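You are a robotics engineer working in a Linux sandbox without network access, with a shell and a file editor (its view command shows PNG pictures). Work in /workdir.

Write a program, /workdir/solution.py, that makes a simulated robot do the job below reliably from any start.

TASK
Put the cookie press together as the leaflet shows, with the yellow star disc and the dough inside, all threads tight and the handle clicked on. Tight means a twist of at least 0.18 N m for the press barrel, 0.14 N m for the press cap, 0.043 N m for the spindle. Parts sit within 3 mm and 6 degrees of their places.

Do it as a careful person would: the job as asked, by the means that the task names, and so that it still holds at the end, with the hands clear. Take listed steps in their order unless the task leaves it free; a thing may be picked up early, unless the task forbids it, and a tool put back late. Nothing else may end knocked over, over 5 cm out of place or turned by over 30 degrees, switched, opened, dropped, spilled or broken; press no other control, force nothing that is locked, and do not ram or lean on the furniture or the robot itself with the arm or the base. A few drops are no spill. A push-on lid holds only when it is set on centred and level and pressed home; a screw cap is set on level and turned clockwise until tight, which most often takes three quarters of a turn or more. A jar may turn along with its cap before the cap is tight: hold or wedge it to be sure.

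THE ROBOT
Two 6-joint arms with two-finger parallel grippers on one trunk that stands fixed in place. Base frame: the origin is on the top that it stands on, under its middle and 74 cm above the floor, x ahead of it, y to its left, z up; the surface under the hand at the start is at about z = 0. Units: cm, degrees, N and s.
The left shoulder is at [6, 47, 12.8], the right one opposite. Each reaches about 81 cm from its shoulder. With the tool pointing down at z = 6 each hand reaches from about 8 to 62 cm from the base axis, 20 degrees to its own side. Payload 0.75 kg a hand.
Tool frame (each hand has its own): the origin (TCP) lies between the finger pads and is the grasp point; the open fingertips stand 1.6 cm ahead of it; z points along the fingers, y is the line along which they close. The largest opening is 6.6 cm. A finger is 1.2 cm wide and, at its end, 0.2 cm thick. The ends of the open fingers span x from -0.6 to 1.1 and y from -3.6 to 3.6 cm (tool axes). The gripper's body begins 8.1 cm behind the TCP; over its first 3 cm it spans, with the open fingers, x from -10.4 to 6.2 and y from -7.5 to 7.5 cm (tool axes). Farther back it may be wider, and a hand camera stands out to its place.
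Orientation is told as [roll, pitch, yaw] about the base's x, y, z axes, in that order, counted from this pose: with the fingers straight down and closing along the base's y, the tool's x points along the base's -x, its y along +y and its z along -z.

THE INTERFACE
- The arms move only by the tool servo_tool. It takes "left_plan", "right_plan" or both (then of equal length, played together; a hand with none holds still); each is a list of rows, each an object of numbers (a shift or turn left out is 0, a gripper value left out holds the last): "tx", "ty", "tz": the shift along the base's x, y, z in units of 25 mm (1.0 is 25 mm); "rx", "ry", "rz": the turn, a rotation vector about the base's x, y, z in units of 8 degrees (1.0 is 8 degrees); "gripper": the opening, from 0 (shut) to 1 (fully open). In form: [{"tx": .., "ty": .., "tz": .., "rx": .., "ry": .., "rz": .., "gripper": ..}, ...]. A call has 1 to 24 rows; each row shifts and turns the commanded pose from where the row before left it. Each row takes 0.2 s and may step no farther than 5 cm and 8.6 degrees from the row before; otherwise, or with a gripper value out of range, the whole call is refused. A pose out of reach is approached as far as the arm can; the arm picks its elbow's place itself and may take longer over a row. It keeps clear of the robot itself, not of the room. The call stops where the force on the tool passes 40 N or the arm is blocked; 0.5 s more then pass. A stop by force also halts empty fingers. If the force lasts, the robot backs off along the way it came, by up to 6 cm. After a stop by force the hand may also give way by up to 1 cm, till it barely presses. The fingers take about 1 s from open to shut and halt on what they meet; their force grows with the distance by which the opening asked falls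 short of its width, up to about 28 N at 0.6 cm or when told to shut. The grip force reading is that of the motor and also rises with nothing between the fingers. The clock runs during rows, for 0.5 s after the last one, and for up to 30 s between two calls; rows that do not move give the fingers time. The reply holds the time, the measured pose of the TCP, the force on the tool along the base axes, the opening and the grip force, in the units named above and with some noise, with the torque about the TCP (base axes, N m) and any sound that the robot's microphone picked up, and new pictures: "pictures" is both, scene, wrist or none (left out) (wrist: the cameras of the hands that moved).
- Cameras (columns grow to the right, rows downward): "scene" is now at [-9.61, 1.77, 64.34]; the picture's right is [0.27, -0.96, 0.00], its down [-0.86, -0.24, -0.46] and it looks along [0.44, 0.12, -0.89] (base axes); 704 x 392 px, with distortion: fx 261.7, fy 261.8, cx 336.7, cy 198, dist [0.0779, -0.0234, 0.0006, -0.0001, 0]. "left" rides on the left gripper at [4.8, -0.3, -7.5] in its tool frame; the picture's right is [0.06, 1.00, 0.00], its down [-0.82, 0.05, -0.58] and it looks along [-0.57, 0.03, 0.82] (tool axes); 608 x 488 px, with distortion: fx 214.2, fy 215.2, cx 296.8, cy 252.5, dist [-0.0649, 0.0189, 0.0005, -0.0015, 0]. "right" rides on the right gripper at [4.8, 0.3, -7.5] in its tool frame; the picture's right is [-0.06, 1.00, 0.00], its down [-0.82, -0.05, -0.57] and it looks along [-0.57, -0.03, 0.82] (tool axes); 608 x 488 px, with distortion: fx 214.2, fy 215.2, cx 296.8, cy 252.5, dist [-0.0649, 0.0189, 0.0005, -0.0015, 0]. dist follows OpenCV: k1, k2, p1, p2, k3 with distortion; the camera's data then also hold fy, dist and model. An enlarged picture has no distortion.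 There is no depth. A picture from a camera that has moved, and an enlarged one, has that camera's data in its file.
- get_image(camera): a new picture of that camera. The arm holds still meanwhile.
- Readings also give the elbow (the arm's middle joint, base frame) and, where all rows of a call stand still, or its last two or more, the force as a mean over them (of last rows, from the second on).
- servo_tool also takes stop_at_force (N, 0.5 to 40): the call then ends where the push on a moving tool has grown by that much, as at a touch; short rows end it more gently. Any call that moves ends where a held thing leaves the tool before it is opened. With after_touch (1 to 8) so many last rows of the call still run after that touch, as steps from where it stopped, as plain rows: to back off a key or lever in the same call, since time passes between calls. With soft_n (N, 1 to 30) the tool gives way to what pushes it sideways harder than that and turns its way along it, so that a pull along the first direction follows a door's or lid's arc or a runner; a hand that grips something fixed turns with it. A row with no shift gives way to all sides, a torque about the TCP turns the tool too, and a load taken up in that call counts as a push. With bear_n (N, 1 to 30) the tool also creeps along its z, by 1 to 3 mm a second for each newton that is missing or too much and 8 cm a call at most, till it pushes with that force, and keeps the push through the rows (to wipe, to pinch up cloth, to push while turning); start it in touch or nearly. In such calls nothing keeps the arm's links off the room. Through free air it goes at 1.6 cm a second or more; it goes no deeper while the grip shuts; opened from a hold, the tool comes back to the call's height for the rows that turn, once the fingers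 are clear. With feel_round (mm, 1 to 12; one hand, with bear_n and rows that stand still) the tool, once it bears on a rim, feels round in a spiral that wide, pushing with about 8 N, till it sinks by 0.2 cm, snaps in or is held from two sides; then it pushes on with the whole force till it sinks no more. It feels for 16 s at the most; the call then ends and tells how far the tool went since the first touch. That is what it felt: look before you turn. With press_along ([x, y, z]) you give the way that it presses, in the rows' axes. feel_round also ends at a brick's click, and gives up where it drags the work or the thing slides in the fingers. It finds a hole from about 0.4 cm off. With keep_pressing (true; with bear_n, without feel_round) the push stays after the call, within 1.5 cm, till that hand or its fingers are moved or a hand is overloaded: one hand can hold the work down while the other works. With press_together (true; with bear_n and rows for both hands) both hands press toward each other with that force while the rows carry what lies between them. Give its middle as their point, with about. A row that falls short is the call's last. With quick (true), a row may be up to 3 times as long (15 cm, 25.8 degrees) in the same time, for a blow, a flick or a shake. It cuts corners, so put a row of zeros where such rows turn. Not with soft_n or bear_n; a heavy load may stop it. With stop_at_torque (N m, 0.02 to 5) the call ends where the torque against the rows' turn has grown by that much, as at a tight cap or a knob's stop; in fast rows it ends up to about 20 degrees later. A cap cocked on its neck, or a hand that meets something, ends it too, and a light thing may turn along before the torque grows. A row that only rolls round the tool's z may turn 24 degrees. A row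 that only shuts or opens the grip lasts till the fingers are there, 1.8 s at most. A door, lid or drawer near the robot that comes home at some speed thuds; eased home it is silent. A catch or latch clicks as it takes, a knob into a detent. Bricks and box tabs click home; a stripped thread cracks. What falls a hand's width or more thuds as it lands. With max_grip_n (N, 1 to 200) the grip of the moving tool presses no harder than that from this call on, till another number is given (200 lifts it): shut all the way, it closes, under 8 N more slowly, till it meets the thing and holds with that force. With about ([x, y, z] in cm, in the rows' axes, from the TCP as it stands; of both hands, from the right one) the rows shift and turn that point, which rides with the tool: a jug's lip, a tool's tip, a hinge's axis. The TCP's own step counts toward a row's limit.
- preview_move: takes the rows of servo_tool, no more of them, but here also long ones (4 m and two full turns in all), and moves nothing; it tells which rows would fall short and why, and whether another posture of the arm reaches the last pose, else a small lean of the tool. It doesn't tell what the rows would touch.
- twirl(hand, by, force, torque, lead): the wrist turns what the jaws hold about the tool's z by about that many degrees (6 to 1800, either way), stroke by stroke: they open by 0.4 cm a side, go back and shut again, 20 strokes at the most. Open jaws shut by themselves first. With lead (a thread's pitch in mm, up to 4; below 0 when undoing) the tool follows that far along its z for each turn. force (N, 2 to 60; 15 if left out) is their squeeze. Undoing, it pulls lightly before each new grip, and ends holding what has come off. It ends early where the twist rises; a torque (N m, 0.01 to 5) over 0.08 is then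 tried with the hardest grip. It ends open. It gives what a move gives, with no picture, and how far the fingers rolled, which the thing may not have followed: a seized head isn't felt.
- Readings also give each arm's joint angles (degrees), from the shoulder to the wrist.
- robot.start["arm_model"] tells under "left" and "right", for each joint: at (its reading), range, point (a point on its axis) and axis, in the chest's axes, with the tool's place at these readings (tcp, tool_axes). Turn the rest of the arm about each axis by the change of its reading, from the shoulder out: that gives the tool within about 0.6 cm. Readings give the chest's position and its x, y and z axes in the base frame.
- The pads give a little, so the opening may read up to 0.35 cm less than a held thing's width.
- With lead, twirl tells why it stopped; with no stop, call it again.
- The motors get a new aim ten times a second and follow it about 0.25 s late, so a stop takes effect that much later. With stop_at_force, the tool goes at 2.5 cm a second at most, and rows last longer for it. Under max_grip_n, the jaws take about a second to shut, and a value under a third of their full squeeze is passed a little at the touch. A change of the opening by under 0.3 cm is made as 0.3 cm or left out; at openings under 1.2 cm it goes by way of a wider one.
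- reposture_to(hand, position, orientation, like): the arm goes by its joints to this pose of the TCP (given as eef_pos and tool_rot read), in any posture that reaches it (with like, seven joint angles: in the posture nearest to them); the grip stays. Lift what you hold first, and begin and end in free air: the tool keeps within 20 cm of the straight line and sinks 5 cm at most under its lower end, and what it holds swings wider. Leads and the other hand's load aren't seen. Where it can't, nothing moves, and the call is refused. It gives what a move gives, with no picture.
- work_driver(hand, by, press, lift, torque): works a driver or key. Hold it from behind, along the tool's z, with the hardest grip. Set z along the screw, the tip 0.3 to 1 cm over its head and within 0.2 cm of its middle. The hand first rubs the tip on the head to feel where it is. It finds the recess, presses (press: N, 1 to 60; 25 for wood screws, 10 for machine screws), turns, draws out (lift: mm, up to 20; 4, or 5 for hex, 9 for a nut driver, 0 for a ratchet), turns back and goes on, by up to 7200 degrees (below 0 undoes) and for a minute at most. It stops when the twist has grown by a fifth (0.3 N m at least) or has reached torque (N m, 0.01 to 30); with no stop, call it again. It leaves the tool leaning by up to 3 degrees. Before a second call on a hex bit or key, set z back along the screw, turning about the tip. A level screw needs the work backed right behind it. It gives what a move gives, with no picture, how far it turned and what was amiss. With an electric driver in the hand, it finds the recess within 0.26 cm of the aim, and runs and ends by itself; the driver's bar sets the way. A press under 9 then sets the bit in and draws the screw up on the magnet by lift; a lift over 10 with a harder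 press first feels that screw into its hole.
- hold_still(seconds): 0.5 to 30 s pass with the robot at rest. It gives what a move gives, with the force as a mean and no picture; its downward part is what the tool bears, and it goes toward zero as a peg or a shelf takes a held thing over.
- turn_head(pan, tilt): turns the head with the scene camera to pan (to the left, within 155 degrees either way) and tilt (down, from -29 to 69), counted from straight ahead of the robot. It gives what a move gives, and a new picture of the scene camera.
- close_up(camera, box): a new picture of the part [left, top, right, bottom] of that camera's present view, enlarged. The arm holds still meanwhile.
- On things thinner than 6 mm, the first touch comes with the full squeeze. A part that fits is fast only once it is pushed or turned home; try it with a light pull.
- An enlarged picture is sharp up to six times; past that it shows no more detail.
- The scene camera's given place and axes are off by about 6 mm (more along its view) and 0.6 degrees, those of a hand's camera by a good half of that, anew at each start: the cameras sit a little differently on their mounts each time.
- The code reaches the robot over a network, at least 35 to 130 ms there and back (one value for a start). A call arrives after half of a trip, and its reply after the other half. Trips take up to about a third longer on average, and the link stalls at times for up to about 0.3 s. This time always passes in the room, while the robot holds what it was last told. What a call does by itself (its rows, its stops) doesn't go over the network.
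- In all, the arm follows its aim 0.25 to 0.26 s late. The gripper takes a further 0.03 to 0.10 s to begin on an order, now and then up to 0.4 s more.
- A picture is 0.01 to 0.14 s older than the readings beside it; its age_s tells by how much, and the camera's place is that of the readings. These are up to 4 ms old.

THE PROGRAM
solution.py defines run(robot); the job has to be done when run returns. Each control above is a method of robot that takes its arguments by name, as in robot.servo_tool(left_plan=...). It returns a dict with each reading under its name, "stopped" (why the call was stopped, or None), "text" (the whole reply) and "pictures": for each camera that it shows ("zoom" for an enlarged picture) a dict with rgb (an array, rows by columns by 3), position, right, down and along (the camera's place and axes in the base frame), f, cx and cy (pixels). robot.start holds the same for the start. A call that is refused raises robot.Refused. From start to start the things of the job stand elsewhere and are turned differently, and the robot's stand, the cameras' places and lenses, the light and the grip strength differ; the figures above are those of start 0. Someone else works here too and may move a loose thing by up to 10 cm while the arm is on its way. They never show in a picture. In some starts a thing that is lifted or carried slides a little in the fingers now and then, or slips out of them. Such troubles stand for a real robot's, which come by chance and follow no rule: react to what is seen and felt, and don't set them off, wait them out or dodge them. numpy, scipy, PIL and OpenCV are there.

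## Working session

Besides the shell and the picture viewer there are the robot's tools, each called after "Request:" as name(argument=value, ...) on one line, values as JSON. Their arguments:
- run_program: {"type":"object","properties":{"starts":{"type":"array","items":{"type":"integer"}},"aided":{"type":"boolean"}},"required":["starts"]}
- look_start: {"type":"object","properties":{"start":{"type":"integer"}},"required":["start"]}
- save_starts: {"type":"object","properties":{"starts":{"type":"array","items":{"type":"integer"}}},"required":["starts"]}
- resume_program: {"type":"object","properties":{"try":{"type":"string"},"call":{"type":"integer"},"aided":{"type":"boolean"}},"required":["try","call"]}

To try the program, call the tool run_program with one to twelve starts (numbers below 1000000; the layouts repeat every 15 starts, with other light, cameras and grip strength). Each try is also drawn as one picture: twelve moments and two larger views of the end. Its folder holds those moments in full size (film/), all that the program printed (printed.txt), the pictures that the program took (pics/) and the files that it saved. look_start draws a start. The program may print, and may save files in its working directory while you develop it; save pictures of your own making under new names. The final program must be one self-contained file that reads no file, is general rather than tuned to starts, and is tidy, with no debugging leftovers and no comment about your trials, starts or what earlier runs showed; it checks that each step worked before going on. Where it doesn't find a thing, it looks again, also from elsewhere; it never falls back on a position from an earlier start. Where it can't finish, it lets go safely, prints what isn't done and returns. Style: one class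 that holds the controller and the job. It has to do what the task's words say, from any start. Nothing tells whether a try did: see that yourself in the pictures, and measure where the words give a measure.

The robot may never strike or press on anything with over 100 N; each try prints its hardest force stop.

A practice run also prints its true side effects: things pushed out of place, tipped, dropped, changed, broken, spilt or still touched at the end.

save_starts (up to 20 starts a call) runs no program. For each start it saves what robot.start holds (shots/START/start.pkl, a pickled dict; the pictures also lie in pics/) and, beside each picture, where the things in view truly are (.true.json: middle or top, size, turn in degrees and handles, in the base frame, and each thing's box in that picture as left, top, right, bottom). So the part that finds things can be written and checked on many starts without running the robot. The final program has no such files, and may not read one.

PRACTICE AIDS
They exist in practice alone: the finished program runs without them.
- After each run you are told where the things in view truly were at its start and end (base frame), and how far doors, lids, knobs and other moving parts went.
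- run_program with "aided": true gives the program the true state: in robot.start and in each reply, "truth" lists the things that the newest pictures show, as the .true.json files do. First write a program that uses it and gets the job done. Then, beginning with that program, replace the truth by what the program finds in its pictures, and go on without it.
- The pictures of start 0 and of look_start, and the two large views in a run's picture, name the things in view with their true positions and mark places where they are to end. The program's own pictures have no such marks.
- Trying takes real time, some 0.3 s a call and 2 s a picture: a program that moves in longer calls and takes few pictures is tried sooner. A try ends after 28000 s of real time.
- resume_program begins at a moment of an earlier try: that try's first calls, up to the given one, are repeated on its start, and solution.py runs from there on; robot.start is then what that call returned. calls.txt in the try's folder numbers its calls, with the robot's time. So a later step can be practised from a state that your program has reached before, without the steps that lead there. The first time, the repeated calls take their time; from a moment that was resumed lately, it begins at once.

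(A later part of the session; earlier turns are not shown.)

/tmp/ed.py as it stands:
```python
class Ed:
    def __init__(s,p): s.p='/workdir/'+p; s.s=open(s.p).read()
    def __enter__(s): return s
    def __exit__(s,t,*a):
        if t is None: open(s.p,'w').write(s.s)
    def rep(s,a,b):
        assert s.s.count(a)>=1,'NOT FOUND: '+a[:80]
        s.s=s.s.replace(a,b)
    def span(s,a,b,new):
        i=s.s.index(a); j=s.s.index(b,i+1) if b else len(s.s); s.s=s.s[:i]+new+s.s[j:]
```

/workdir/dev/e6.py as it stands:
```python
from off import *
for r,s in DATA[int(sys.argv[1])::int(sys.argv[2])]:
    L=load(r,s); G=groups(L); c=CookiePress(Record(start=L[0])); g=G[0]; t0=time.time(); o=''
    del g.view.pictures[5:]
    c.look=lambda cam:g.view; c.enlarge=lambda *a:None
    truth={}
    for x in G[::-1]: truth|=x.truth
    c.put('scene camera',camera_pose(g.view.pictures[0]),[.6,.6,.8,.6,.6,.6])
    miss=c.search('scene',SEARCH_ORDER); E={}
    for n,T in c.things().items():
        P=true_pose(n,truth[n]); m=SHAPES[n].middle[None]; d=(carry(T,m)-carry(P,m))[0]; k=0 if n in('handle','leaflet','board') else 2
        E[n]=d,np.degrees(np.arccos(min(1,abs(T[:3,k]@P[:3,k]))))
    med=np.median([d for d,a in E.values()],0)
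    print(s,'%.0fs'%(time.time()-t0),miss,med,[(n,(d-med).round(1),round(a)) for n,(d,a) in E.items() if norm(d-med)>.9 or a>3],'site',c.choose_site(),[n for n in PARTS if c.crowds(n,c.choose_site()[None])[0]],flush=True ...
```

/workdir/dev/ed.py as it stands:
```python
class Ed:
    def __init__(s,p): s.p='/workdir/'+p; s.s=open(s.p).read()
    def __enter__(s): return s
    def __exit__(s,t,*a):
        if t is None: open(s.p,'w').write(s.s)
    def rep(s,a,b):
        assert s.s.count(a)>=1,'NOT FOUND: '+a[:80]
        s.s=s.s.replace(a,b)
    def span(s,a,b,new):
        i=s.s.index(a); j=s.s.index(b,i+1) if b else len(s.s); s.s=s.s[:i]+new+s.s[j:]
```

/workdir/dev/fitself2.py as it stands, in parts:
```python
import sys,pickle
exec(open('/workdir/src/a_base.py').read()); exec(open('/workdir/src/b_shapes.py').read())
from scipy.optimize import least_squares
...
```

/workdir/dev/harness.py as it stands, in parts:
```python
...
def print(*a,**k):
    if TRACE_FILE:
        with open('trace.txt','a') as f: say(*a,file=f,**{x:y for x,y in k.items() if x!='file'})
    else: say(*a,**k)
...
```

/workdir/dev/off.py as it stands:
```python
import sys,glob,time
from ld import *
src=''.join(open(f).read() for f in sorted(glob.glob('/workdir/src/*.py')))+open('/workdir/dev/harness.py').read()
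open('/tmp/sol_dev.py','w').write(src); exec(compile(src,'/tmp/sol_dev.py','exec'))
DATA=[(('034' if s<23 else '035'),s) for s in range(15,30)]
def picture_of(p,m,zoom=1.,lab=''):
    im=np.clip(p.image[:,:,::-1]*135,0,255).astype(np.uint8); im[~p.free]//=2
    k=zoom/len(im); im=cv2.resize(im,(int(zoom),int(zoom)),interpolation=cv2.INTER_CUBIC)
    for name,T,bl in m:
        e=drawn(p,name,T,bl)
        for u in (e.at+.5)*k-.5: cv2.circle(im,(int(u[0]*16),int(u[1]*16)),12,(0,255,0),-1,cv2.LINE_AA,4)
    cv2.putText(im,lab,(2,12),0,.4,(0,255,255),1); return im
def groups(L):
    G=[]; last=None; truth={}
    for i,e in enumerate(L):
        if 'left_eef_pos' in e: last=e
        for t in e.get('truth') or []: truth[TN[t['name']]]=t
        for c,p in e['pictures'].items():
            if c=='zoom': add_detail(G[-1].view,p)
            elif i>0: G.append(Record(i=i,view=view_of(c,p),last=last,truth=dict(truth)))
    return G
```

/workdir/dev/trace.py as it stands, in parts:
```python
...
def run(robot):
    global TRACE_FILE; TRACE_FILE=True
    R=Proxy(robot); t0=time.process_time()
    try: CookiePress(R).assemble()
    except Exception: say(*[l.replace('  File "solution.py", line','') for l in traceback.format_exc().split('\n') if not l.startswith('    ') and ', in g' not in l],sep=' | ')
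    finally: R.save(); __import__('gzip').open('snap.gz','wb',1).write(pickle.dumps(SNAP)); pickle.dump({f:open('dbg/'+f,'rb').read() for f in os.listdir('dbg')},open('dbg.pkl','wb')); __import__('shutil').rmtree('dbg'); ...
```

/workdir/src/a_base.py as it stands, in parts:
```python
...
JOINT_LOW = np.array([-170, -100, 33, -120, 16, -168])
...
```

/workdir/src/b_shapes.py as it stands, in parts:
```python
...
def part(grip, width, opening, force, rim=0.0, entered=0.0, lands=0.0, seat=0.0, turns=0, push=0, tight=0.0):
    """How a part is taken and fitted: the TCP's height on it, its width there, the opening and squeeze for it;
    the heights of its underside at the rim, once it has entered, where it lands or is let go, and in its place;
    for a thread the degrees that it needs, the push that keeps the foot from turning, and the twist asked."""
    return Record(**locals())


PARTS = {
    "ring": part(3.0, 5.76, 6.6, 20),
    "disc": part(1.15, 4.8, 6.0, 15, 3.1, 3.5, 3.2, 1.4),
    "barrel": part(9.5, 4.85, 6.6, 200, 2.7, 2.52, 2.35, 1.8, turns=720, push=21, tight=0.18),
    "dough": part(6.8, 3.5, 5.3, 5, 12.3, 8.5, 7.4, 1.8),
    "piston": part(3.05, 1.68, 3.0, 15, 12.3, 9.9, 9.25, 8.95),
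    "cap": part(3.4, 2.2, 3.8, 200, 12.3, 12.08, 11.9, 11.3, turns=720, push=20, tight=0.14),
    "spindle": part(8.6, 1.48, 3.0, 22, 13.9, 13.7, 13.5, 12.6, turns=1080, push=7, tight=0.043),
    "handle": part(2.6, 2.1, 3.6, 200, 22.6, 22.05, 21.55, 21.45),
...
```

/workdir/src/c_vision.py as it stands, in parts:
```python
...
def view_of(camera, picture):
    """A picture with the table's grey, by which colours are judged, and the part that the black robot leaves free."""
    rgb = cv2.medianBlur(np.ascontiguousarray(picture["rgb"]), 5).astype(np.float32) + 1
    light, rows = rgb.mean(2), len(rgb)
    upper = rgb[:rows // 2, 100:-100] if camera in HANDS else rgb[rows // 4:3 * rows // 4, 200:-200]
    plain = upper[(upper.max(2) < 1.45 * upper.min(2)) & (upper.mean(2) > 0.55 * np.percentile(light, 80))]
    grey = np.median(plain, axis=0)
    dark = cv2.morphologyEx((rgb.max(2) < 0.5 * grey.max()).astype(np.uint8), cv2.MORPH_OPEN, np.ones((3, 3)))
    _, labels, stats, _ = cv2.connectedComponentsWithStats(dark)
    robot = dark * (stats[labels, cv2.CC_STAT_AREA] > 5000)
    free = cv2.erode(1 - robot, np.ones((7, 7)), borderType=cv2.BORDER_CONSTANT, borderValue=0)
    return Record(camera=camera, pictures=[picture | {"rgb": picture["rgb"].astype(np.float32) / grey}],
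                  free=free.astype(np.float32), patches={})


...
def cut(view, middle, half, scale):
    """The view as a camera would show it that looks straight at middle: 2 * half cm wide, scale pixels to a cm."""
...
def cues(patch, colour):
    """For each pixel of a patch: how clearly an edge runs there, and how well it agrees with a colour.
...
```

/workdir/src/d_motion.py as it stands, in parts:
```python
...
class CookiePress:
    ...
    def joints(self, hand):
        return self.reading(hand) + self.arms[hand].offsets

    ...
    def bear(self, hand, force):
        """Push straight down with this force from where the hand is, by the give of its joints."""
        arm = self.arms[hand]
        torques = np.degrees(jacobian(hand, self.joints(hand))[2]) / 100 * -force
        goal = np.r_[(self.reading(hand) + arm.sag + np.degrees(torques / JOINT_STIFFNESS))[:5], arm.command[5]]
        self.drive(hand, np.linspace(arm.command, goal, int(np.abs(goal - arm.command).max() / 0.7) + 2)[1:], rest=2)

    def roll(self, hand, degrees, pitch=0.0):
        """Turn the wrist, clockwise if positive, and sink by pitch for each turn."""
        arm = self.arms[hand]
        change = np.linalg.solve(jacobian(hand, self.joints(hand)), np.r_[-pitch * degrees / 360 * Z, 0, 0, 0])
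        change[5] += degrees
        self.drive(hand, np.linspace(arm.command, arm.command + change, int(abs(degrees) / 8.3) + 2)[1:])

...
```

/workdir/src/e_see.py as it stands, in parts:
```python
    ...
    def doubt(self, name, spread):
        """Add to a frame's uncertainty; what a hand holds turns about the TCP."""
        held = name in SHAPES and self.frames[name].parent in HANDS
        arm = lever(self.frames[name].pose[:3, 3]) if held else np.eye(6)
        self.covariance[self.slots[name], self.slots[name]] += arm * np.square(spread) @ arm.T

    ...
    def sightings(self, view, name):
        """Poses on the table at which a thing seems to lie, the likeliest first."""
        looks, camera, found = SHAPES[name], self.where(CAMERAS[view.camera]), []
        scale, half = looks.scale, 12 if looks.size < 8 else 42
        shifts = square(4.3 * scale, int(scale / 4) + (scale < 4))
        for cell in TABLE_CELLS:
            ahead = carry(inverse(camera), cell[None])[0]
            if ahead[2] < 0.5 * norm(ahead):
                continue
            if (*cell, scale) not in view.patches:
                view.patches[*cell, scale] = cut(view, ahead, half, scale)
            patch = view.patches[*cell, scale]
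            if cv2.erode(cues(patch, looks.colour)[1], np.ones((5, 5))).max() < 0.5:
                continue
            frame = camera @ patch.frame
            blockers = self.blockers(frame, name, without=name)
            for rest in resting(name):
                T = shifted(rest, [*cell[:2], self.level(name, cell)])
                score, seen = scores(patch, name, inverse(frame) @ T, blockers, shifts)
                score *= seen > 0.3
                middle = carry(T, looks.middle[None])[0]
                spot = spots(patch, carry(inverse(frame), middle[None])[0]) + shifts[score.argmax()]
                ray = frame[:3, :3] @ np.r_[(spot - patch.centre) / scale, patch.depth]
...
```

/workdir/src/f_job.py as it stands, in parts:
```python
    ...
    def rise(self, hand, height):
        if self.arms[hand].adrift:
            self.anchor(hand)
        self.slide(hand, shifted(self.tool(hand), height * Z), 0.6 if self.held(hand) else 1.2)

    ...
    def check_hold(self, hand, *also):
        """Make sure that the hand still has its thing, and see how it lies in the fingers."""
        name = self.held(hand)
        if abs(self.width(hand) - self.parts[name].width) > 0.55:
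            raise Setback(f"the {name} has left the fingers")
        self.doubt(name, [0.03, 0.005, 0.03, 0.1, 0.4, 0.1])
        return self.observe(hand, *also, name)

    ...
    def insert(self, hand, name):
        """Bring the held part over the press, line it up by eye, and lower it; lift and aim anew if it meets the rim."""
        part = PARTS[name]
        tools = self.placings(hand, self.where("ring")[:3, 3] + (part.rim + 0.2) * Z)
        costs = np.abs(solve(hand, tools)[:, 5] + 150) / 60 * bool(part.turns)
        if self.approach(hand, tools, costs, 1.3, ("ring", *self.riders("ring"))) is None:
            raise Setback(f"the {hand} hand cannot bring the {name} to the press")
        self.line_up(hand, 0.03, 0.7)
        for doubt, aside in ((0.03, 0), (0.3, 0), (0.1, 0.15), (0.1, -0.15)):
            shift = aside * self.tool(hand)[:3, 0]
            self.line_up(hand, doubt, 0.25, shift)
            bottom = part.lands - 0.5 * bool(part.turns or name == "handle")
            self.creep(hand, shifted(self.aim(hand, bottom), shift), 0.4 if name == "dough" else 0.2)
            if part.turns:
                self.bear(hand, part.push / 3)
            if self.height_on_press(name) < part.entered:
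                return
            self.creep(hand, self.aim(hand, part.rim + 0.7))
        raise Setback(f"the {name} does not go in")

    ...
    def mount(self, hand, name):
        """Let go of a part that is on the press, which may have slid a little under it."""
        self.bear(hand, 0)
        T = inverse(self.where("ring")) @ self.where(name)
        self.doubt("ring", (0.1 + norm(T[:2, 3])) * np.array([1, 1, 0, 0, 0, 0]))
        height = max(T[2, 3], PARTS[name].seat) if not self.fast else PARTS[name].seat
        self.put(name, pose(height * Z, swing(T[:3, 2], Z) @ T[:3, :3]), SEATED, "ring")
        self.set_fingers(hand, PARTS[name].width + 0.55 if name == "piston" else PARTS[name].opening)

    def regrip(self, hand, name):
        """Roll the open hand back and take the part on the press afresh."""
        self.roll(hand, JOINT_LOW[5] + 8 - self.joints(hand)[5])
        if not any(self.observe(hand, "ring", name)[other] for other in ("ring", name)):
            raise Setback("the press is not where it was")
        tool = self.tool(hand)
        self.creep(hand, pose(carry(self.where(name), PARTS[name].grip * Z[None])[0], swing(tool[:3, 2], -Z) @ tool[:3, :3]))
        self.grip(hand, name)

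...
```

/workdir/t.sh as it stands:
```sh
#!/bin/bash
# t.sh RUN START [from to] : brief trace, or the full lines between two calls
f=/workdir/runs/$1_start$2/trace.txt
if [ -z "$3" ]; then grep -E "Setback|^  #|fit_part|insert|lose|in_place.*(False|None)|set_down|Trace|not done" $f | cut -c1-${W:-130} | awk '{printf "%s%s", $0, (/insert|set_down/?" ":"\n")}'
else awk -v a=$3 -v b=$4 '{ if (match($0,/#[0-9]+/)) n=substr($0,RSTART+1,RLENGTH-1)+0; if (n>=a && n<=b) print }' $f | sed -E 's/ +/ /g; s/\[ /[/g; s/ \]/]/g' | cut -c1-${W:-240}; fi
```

```bash
cd /workdir; ls -la runs/043_* | head -50; free -m; dmesg 2>/dev/null | tail -5; ps aux --sort=-rss | head -5; uptime
```

```text
runs/043_start0:
total 112
drwxr-xr-x  5 agent agent  4096 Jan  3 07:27 .
drwxr-xr-x 67 agent agent  4096 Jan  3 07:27 ..
drwxr-xr-x  2 agent agent  4096 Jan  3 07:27 .link
drwxr-xr-x  2 agent agent  4096 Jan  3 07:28 dbg
drwxr-xr-x  2 agent agent  4096 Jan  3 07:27 pics
-rw-r--r--  1 agent agent     0 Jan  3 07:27 printed.txt
-rw-r--r--  1 agent agent 92744 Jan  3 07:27 solution.py

runs/043_start1:
total 112
drwxr-xr-x  5 agent agent  4096 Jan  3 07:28 .
drwxr-xr-x 67 agent agent  4096 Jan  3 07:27 ..
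drwxr-xr-x  2 agent agent  4096 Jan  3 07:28 .link
drwxr-xr-x  2 agent agent  4096 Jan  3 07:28 dbg
drwxr-xr-x  2 agent agent  4096 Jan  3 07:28 pics
-rw-r--r--  1 agent agent     0 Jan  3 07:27 printed.txt
-rw-r--r--  1 agent agent 92744 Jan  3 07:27 solution.py

runs/043_start3:
total 56160
drwxr-xr-x  4 agent agent     4096 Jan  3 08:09 .
drwxr-xr-x 67 agent agent     4096 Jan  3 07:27 ..
-rw-r--r--  1 agent agent    25592 Jan  1  1970 calls.txt
-rw-r--r--  1 agent agent 11184126 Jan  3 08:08 dbg.pkl
drwxr-xr-x  2 agent agent     4096 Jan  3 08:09 film
-rw-r--r--  1 agent agent  1283375 Jan  1  1970 film.png
-rw-r--r--  1 agent agent  7696275 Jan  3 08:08 log00.pkl
-rw-r--r--  1 agent agent  4619485 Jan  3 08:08 log01.pkl
-rw-r--r--  1 agent agent  2750527 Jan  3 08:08 log02.pkl
-rw-r--r--  1 agent agent  3042609 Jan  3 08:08 log03.pkl
-rw-r--r--  1 agent agent  2909107 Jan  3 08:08 log04.pkl
-rw-r--r--  1 agent agent  3599907 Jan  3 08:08 log05.pkl
-rw-r--r--  1 agent agent  3910287 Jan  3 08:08 log06.pkl
-rw-r--r--  1 agent agent  2880242 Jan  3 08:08 log07.pkl
-rw-r--r--  1 agent agent  3006366 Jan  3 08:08 log08.pkl
-rw-r--r--  1 agent agent  2788458 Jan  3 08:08 log09.pkl
-rw-r--r--  1 agent agent  3037192 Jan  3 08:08 log10.pkl
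-rw-r--r--  1 agent agent   462254 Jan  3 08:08 log11.pkl
drwxr-xr-x  2 agent agent    20480 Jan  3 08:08 pics
-rw-r--r--  1 agent agent       19 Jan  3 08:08 printed.txt
-rw-r--r--  1 agent agent  4113627 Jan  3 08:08 snap.gz
-rw-r--r--  1 agent agent    92744 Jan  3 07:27 solution.py
-rw-r--r--  1 agent agent    30915 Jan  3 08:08 trace.txt

runs/043_start4:
total 112
drwxr-xr-x  5 agent agent  4096 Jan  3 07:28 .
drwxr-xr-x 67 agent agent  4096 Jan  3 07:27 ..
               total        used        free      shared  buff/cache   available
Mem:            3984         351        3449          13         404        3633
Swap:              0           0           0
USER       PID %CPU %MEM    VSZ   RSS TTY      STAT START   TIME COMMAND
root         1  1.0  0.3  64896 13068 ?        S<Ll 07:02   0:44 /process_api --firecracker-init --addr 0.0.0.0:2024 --max-ws-buffer-size 32768 --block-local-connections --log-vsock-port 5002 --control-vsock-port 5001 --listen-vsock-port 2024 --tcp-readiness-only --auth-required
agent    23926  0.0  0.1   7112  4220 ?        R    08:10   0:00 ps aux --sort=-rss
agent     1386  0.0  0.0   5892  3340 ?        Ss   07:03   0:00 bash /dev/fd/3
 08:10:43 up  1:08,  0 users,  load average: 0.11, 0.18, 1.62
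```

```bash
cd /workdir; ./t.sh 043 3 647 790 | grep -v "bear(right,0" | cut -c1-200; ./t.sh 043 3 850 880 | cut -c1-300; grep -n "\[[0-9]*s\]" runs/043_start3/trace.txt | sed -E 's/ .*\[([0-9]+s)\]/ \1/' | tr '\n' ' '
```

```text
#647 bear(right,7) tcp [17.94 -1.69 15.06] j6 -145 F 8 tw 0.01 w 2.24 
#647 insert(right,cap) height 11.81 true [18.4, -1.5, 13.2] 
#648 bear(right,10) tcp [17.95 -1.69 15.06] j6 -145 F 7 tw 0.04 w 2.24 
#649 roll(right,66,0) tcp [17.93 -1.69 15.01] j6 -79 F 6 tw 0.06 w 2.24 
#650 roll(right,66,0) tcp [18.01 -1.68 14.97] j6 -13 F 8 tw 0.02 w 2.24 
#651 roll(right,66,0) tcp [18.12 -1.73 14.89] j6 53 F 8 tw 0.07 w 2.24 
#652 roll(right,66,0) tcp [18.16 -1.83 14.83] j6 119 F 13 tw 0.08 w 2.24 
#653 roll(right,45,0) tcp [18.09 -1.86 14.79] j6 164 F 8 tw 0.11 w 2.24 
#655 mount(right,cap) tcp [18.26 -1.76 14.8] j6 164 F 4 tw 0.05 w 3.81 
#657 roll(right,-324) tcp [17.97 -1.76 14.97] j6 -159 F 2 tw -0.05 w 3.81 
#660 observe(right,ring,cap) blu+ han+ rin+ cap+ | ring err [-0.42 -0.05 -0.04] tilt 0.0/0 | cap err [-0.41 -0.08 -0.13] tilt 0.3/0 
#663 grip(right,cap) tcp [18.44 -1.8 15.09] j6 -160 F 0 tw -0.01 w 2.27 
#664 bear(right,20) tcp [18.42 -1.77 15.01] j6 -160 F 23 tw 0.04 w 2.24 
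#665 roll(right,66,0) tcp [18.44 -1.79 14.88] j6 -94 F 17 tw 0.05 w 2.20 
#666 roll(right,66,0) tcp [18.46 -1.8 14.83] j6 -28 F 22 tw 0.04 w 2.20 
#667 roll(right,66,0) tcp [18.42 -1.8 14.76] j6 38 F 20 tw 0.03 w 2.20 
#668 roll(right,66,0) tcp [18.4 -1.77 14.71] j6 104 F 19 tw 0.04 w 2.20 
#669 roll(right,60,0) tcp [18.43 -1.74 14.64] j6 164 F 21 tw 0.09 w 2.17 
#671 mount(right,cap) tcp [18.09 -1.68 14.7] j6 165 F 6 tw -0.03 w 3.74 
#673 roll(right,-325) tcp [19.11 -1.72 14.81] j6 -160 F 4 tw -0.09 w 3.74 
#676 observe(right,ring,cap) blu+ han+ rin! cap! | ring err [1.78 -2.25 -0.04] tilt 0.0/1 | cap err [1.99 -2.05 -0.39] tilt 0.0/1 
#679 observe(right,ring,cap) blu+ han+ rin! cap! | ring err [1.78 -2.25 -0.04] tilt 0.0/1 | cap err [1.99 -2.05 -0.39] tilt 0.0/1 
Setback: the press is not where it was.
#689 survey() green disc[-0.7 -0. -0.] blue disc[-0.5 -0. 0.] saucer[-0.8 0.1 -0.1] cap[-0.5 0. -0.3] ring[-0.5 0. -0.1] piston[-0.6 -0.1 0.] barrel[-0.5 0. -0.1] [6s]
#693 approach(left,4) to [16.09 0.41 14.7] lean 0 q [-78. 26. 64. 0. 92. -41.] 
#696 observe(left,ring,cap) blu+ han+ rin+ cap+ | ring err [-0.47 0.02 -0.06] tilt 0.1/0 | cap err [-0.41 0. -0.19] tilt 0.4/0 
#700 observe(left,ring,cap) blu+ han+ rin+ cap+ | ring err [-0.47 0.02 -0.06] tilt 0.1/0 | cap err [-0.42 0.01 -0.17] tilt 0.4/0 
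#716 observe(left,ring,cap) blu+ han+ rin+ cap+ | ring err [-0.47 0.02 -0.06] tilt 0.1/0 | cap err [-0.42 0.01 -0.15] tilt 0.5/0 
#723 grip(left,cap) tcp [16.21 0.38 14.81] j6 -39 F -1 tw 0.03 w 2.27 
#724 bear(left,20) tcp [16.18 0.43 14.8] j6 -40 F 14 tw 0.05 w 2.27 
#725 roll(left,33,0) tcp [16.14 0.42 14.76] j6 -7 F 20 tw 0.10 w 2.27 
#726 roll(left,33,0) tcp [16.07 0.48 14.73] j6 26 F 19 tw 0.06 w 2.24 
#727 roll(left,33,0) tcp [16.01 0.47 14.69] j6 59 F 17 tw 0.11 w 2.24 
#728 roll(left,33,0) tcp [15.96 0.51 14.66] j6 92 F 22 tw 0.07 w 2.24 
#729 roll(left,33,0) tcp [15.99 0.62 14.66] j6 125 F 18 tw 0.11 w 2.24 
#730 roll(left,33,0) tcp [16. 0.62 14.62] j6 158 F 15 tw 0.09 w 2.24 
#731 bear(left,0) tcp [15.98 0.6 14.62] j6 159 F 1 tw -0.03 w 2.24 
#732 mount(left,cap) tcp [15.69 0.57 14.62] j6 159 F -0 tw -0.00 w 3.74 
#734 roll(left,-319) tcp [15.58 0.75 14.64] j6 -160 F 1 tw -0.05 w 3.74 
#737 observe(left,ring,cap) blu+ gre! rin+ cap+ | ring err [-0.46 -0. -0.05] tilt 0.1/0 | cap err [-0.44 0.01 -0.06] tilt 0.3/0 
#743 creep(left) True miss [0.12 -0.01 0.05 -0.34 -0.3] tcp [15.85 0.73 14.69] j6 -160 F -2 tw 0.00 w 3.74 
#744 grip(left,cap) tcp [15.9 0.73 14.69] j6 -160 F -0 tw 0.01 w 2.27 
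#745 bear(left,20) tcp [15.97 0.73 14.63] j6 -160 F 20 tw 0.02 w 2.27 
#746 roll(left,33,0) tcp [15.98 0.72 14.6] j6 -127 F 22 tw 0.07 w 2.27 
#747 roll(left,33,0) tcp [15.97 0.69 14.57] j6 -94 F 22 tw 0.07 w 2.27 
#748 roll(left,33,0) tcp [15.97 0.68 14.54] j6 -61 F 21 tw 0.06 w 2.24 
#749 roll(left,33,0) tcp [15.97 0.68 14.48] j6 -28 F 19 tw 0.08 w 2.24 
#750 roll(left,33,0) tcp [15.96 0.55 14.48] j6 3 F 20 tw 0.27 w 2.20 
#751 roll(left,33,0) tcp [15.62 0.63 14.47] j6 36 F 22 tw 0.36 w 2.13 
#752 bear(left,0) tcp [15.61 0.59 14.48] j6 38 F 6 tw 0.09 w 2.13 
#753 mount(left,cap) tcp [15.45 0.54 14.48] j6 38 F 2 tw 0.01 w 3.81 
#759 observe(left,ring,cap) blu+ han+ rin+ cap+ | ring err [-0.44 -0.07 -0.06] tilt 0.1/0 | cap err [-0.42 -0.06 -0.05] tilt 0.2/0 
#759 in_place(cap,left) True 
#759 fit_part(cap) 
#767 survey() green disc[-0.7 -0. -0.] blue disc[-0.5 -0. 0.] saucer[-0.8 0.1 -0.1] 
#767 choose_site() [12. -1. 0.] 
#771 approach(left,4) to [15.67 0.74 14.69] lean 0 q [-77. 24. 66. -0. 91. 33.] 
#773 observe(left,ring) blu+ han+ blo+ rin+ | ring err [-0.44 -0.06 -0.06] tilt 0.1/0 
#776 observe(left,ring) blu+ han+ rin+ | ring err [-0.44 -0.06 -0.07] tilt 0.1/0 
#786 creep(left) True miss [-0.07 0.08 0.03 0.81 0.61] tcp [15.73 0.68 14.65] j6 32 F -0 tw 0.00 w 3.81 
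#788 observe(left,ring) blu+ han+ rin+ | ring err [-0.44 -0.07 -0.07] tilt 0.1/0 
#852 observe(right,ring,cap,spindle) blu+ han+ blo+ rin+ cap+ spi+ | ring err [-0.45 -0.11 -0.03] tilt 0.0/0 | cap err [-0.44 -0.12 -0.03] tilt 0.3/0 | spindle err [-0.46 -0.12 0.05] tilt 0.1/1 inhand [0.04 -0.02 -0.21] [0.51 0.27] 
#860 creep(right,0) True miss [-0.19 -0.04 -0.04 -0.19 0.72] tcp [12.13 -1.33 23.05] j6 -147 F 5 tw -0.03 w 1.50 
#864 observe(right,ring,cap,spindle) blu+ han+ blo+ rin+ cap+ spi+ | ring err [-0.45 -0.12 -0.03] tilt 0.0/0 | cap err [-0.45 -0.13 -0.03] tilt 0.3/0 | spindle err [-0.42 -0.18 0.05] tilt 0.7/1 inhand [0.05 -0.02 -0.21] [0.62 0.23] 
#876 creep(right,0) False miss [-0.02 -0.02 -0.14 0.05 -0.01] tcp [12.07 -1.33 21.55] j6 -147 F 13 tw -0.05 w 1.47 
#877 bear(right,2) tcp [12.06 -1.46 21.55] j6 -147 F -5 tw -0.03 w 1.47 
#877 insert(right,spindle) height 13.14 true [12.5, -1.3, 18.6] 
#878 bear(right,4) tcp [12.07 -1.46 21.55] j6 -147 F 0 tw -0.05 w 1.47 
#879 roll(right,66,0) tcp [12.02 -1.55 21.53] j6 -82 F 0 tw 0.03 w 1.47 
#880 roll(right,66,0) tcp [12.04 -1.65 21.52] j6 -15 F -8 tw 0.00 w 1.47 
1:#10 100s 94:#345 11s 128:#492 6s 188:#689 6s 308:#974 8s 350:#1119 5s 
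```

```bash
cd /workdir/dev; cat > /tmp/pm.py <<'E'
import sys,resource,cProfile,pstats; sys.path.insert(0,'/workdir/dev'); sys.argv=['x','3','15']
cProfile.run(compile(open('/workdir/dev/e6.py').read(),'e6','exec'),'/tmp/prof')
print('peak MB',resource.getrusage(resource.RUSAGE_SELF).ru_maxrss//1024)
pstats.Stats('/tmp/prof').sort_stats('cumtime').print_stats('sol_dev',12)
E
python3 /tmp/pm.py | grep -v "^$" | cut -c1-150
```

```text
18 43s [] [-0.42 -0.11 -0.  ] [] site [17.89 -1.63 -0.  ] []
peak MB 1451
Sun Jan  3 08:11:45 2027    /tmp/prof
         11513964 function calls (11449928 primitive calls) in 45.214 seconds
   Ordered by: cumulative time
   List reduced from 2392 to 90 due to restriction <'sol_dev'>
   List reduced from 90 to 12 due to restriction <12>
   ncalls  tottime  percall  cumtime  percall filename:lineno(function)
        1    0.000    0.000   42.960   42.960 /tmp/sol_dev.py:1140(search)
       13    0.000    0.000   42.959    3.305 /tmp/sol_dev.py:1131(seek)
       12    0.006    0.000   42.732    3.561 /tmp/sol_dev.py:1100(find)
       12    0.421    0.035   36.152    3.013 /tmp/sol_dev.py:1055(sightings)
     5720    0.608    0.000   18.115    0.003 /tmp/sol_dev.py:477(scores)
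     6785    0.393    0.000   12.410    0.002 /tmp/sol_dev.py:441(drawn)
      468    2.710    0.006   11.603    0.025 /tmp/sol_dev.py:413(cut)
    17458    2.810    0.000    7.824    0.000 /tmp/sol_dev.py:347(shaded)
       45    0.017    0.000    6.767    0.150 /tmp/sol_dev.py:972(match)
     7232    1.466    0.000    5.640    0.001 /tmp/sol_dev.py:452(cues)
     6785    1.047    0.000    5.063    0.001 /tmp/sol_dev.py:325(outline)
     2354    3.986    0.002    4.859    0.002 /tmp/sol_dev.py:369(pixels)
```

```bash
cd /workdir/dev; python3 - <<'E'
from ed import Ed
with Ed('src/e_see.py') as e:
    e.span("            if (*cell, scale) not in view.patches:","            frame = camera @ patch.frame",'''            glance = cut(view, ahead, 7, 4)
            if cv2.erode(glance.free * 1.0 if looks.ridges else cues(glance, looks.colour)[1], np.ones((2, 2))).max() < 0.5:
                continue
            patch = cut(view, ahead, half, scale)
''')
    e.rep("scale, half = looks.scale, 12 if looks.size < 8 else 42","scale, half = looks.scale, 5.2 + 1.2 * looks.size")
with Ed('src/c_vision.py') as e:
    e.rep("free=free.astype(np.float32), patches={})","free=free.astype(np.float32))")
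with Ed('src/f_job.py') as e:
    e.rep('''        self.roll(hand, JOINT_LOW[5] + 8 - self.joints(hand)[5])
''','''        self.rise(hand, 0.8)
        self.roll(hand, JOINT_LOW[5] + 8 - self.joints(hand)[5])
''')
    e.rep('PARTS[name].width + 0.55 if name == "piston" else PARTS[name].opening)','PARTS[name].width + (0.55 if name == "piston" else 2.6))')
    e.rep('''                self.bear(hand, part.push / 3)
''','''                self.bear(hand, part.push / 3)
            if name == "spindle":
                self.doubt(name, [0, 0, 0.3, 0, 1, 0])
                self.check_hold(hand)
''')
    e.rep("bottom = part.lands - 0.5 * bool","bottom = part.lands - 0.4 * bool")
with Ed('src/b_shapes.py') as e:
    e.rep("part(8.6, 1.48, 3.0, 22,","part(8.6, 1.48, 3.0, 200,")
E
python3 /tmp/pm.py | grep -v "^$" | cut -c1-150 | head -3; (python3 e6.py 0 2 > /tmp/a.txt & python3 e6.py 1 2 > /tmp/b.txt; wait; sort /tmp/a.txt /tmp/b.txt)
```

```text
18 39s [] [-0.42 -0.11 -0.  ] [] site [17.89 -1.63 -0.  ] []
peak MB 424
Sun Jan  3 08:12:36 2027    /tmp/prof
15 39s [] [-0.09 -0.68 -0.  ] [('leaflet', array([0.9, 0.3, 0. ]), 0)] site [12.  -2.5  0. ] ['piston']
16 40s [] [ 0.46  0.23 -0.  ] [] site [12.  -2.5  0. ] []
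17 41s [] [0.81 0.18 0.  ] [] site [13.55 -2.8   0.  ] []
18 41s [] [-0.42 -0.11 -0.  ] [] site [17.89 -1.63 -0.  ] []
19 33s [] [-0.93 -0.04 -0.  ] [] site [12.  -2.5  0. ] []
20 32s [] [ 0.66  0.11 -0.  ] [] site [12.  -2.5  0. ] []
21 34s [] [ 0.01  0.2  -0.  ] [] site [12.  -2.5  0. ] []
22 35s [] [ 0.87 -0.1   0.  ] [] site [12.  -2.5  0. ] []
23 34s [] [-0.53  1.02  0.  ] [('dough', array([-0.4, -0. , -0. ]), 7)] site [12.12 -1.08  0.  ] []
24 34s [] [-0.03  0.08 -0.  ] [('leaflet', array([ 0.1, -1.2, -0. ]), 0)] site [23. -2.  0.] ['handle']
25 33s [] [-0.24 -0.28 -0.  ] [] site [23. -2.  0.] []
26 33s [] [-0.51 -0.04  0.  ] [] site [12. -2.  0.] []
27 34s [] [-1.43 -0.14  0.  ] [] site [12.  -2.5  0. ] ['dough']
28 32s [] [ 0.13 -0.64 -0.  ] [] site [22. -2.  0.] []
29 29s [] [-0.19 -0.27 -0.  ] [] site [19. -2.  0.] []
```

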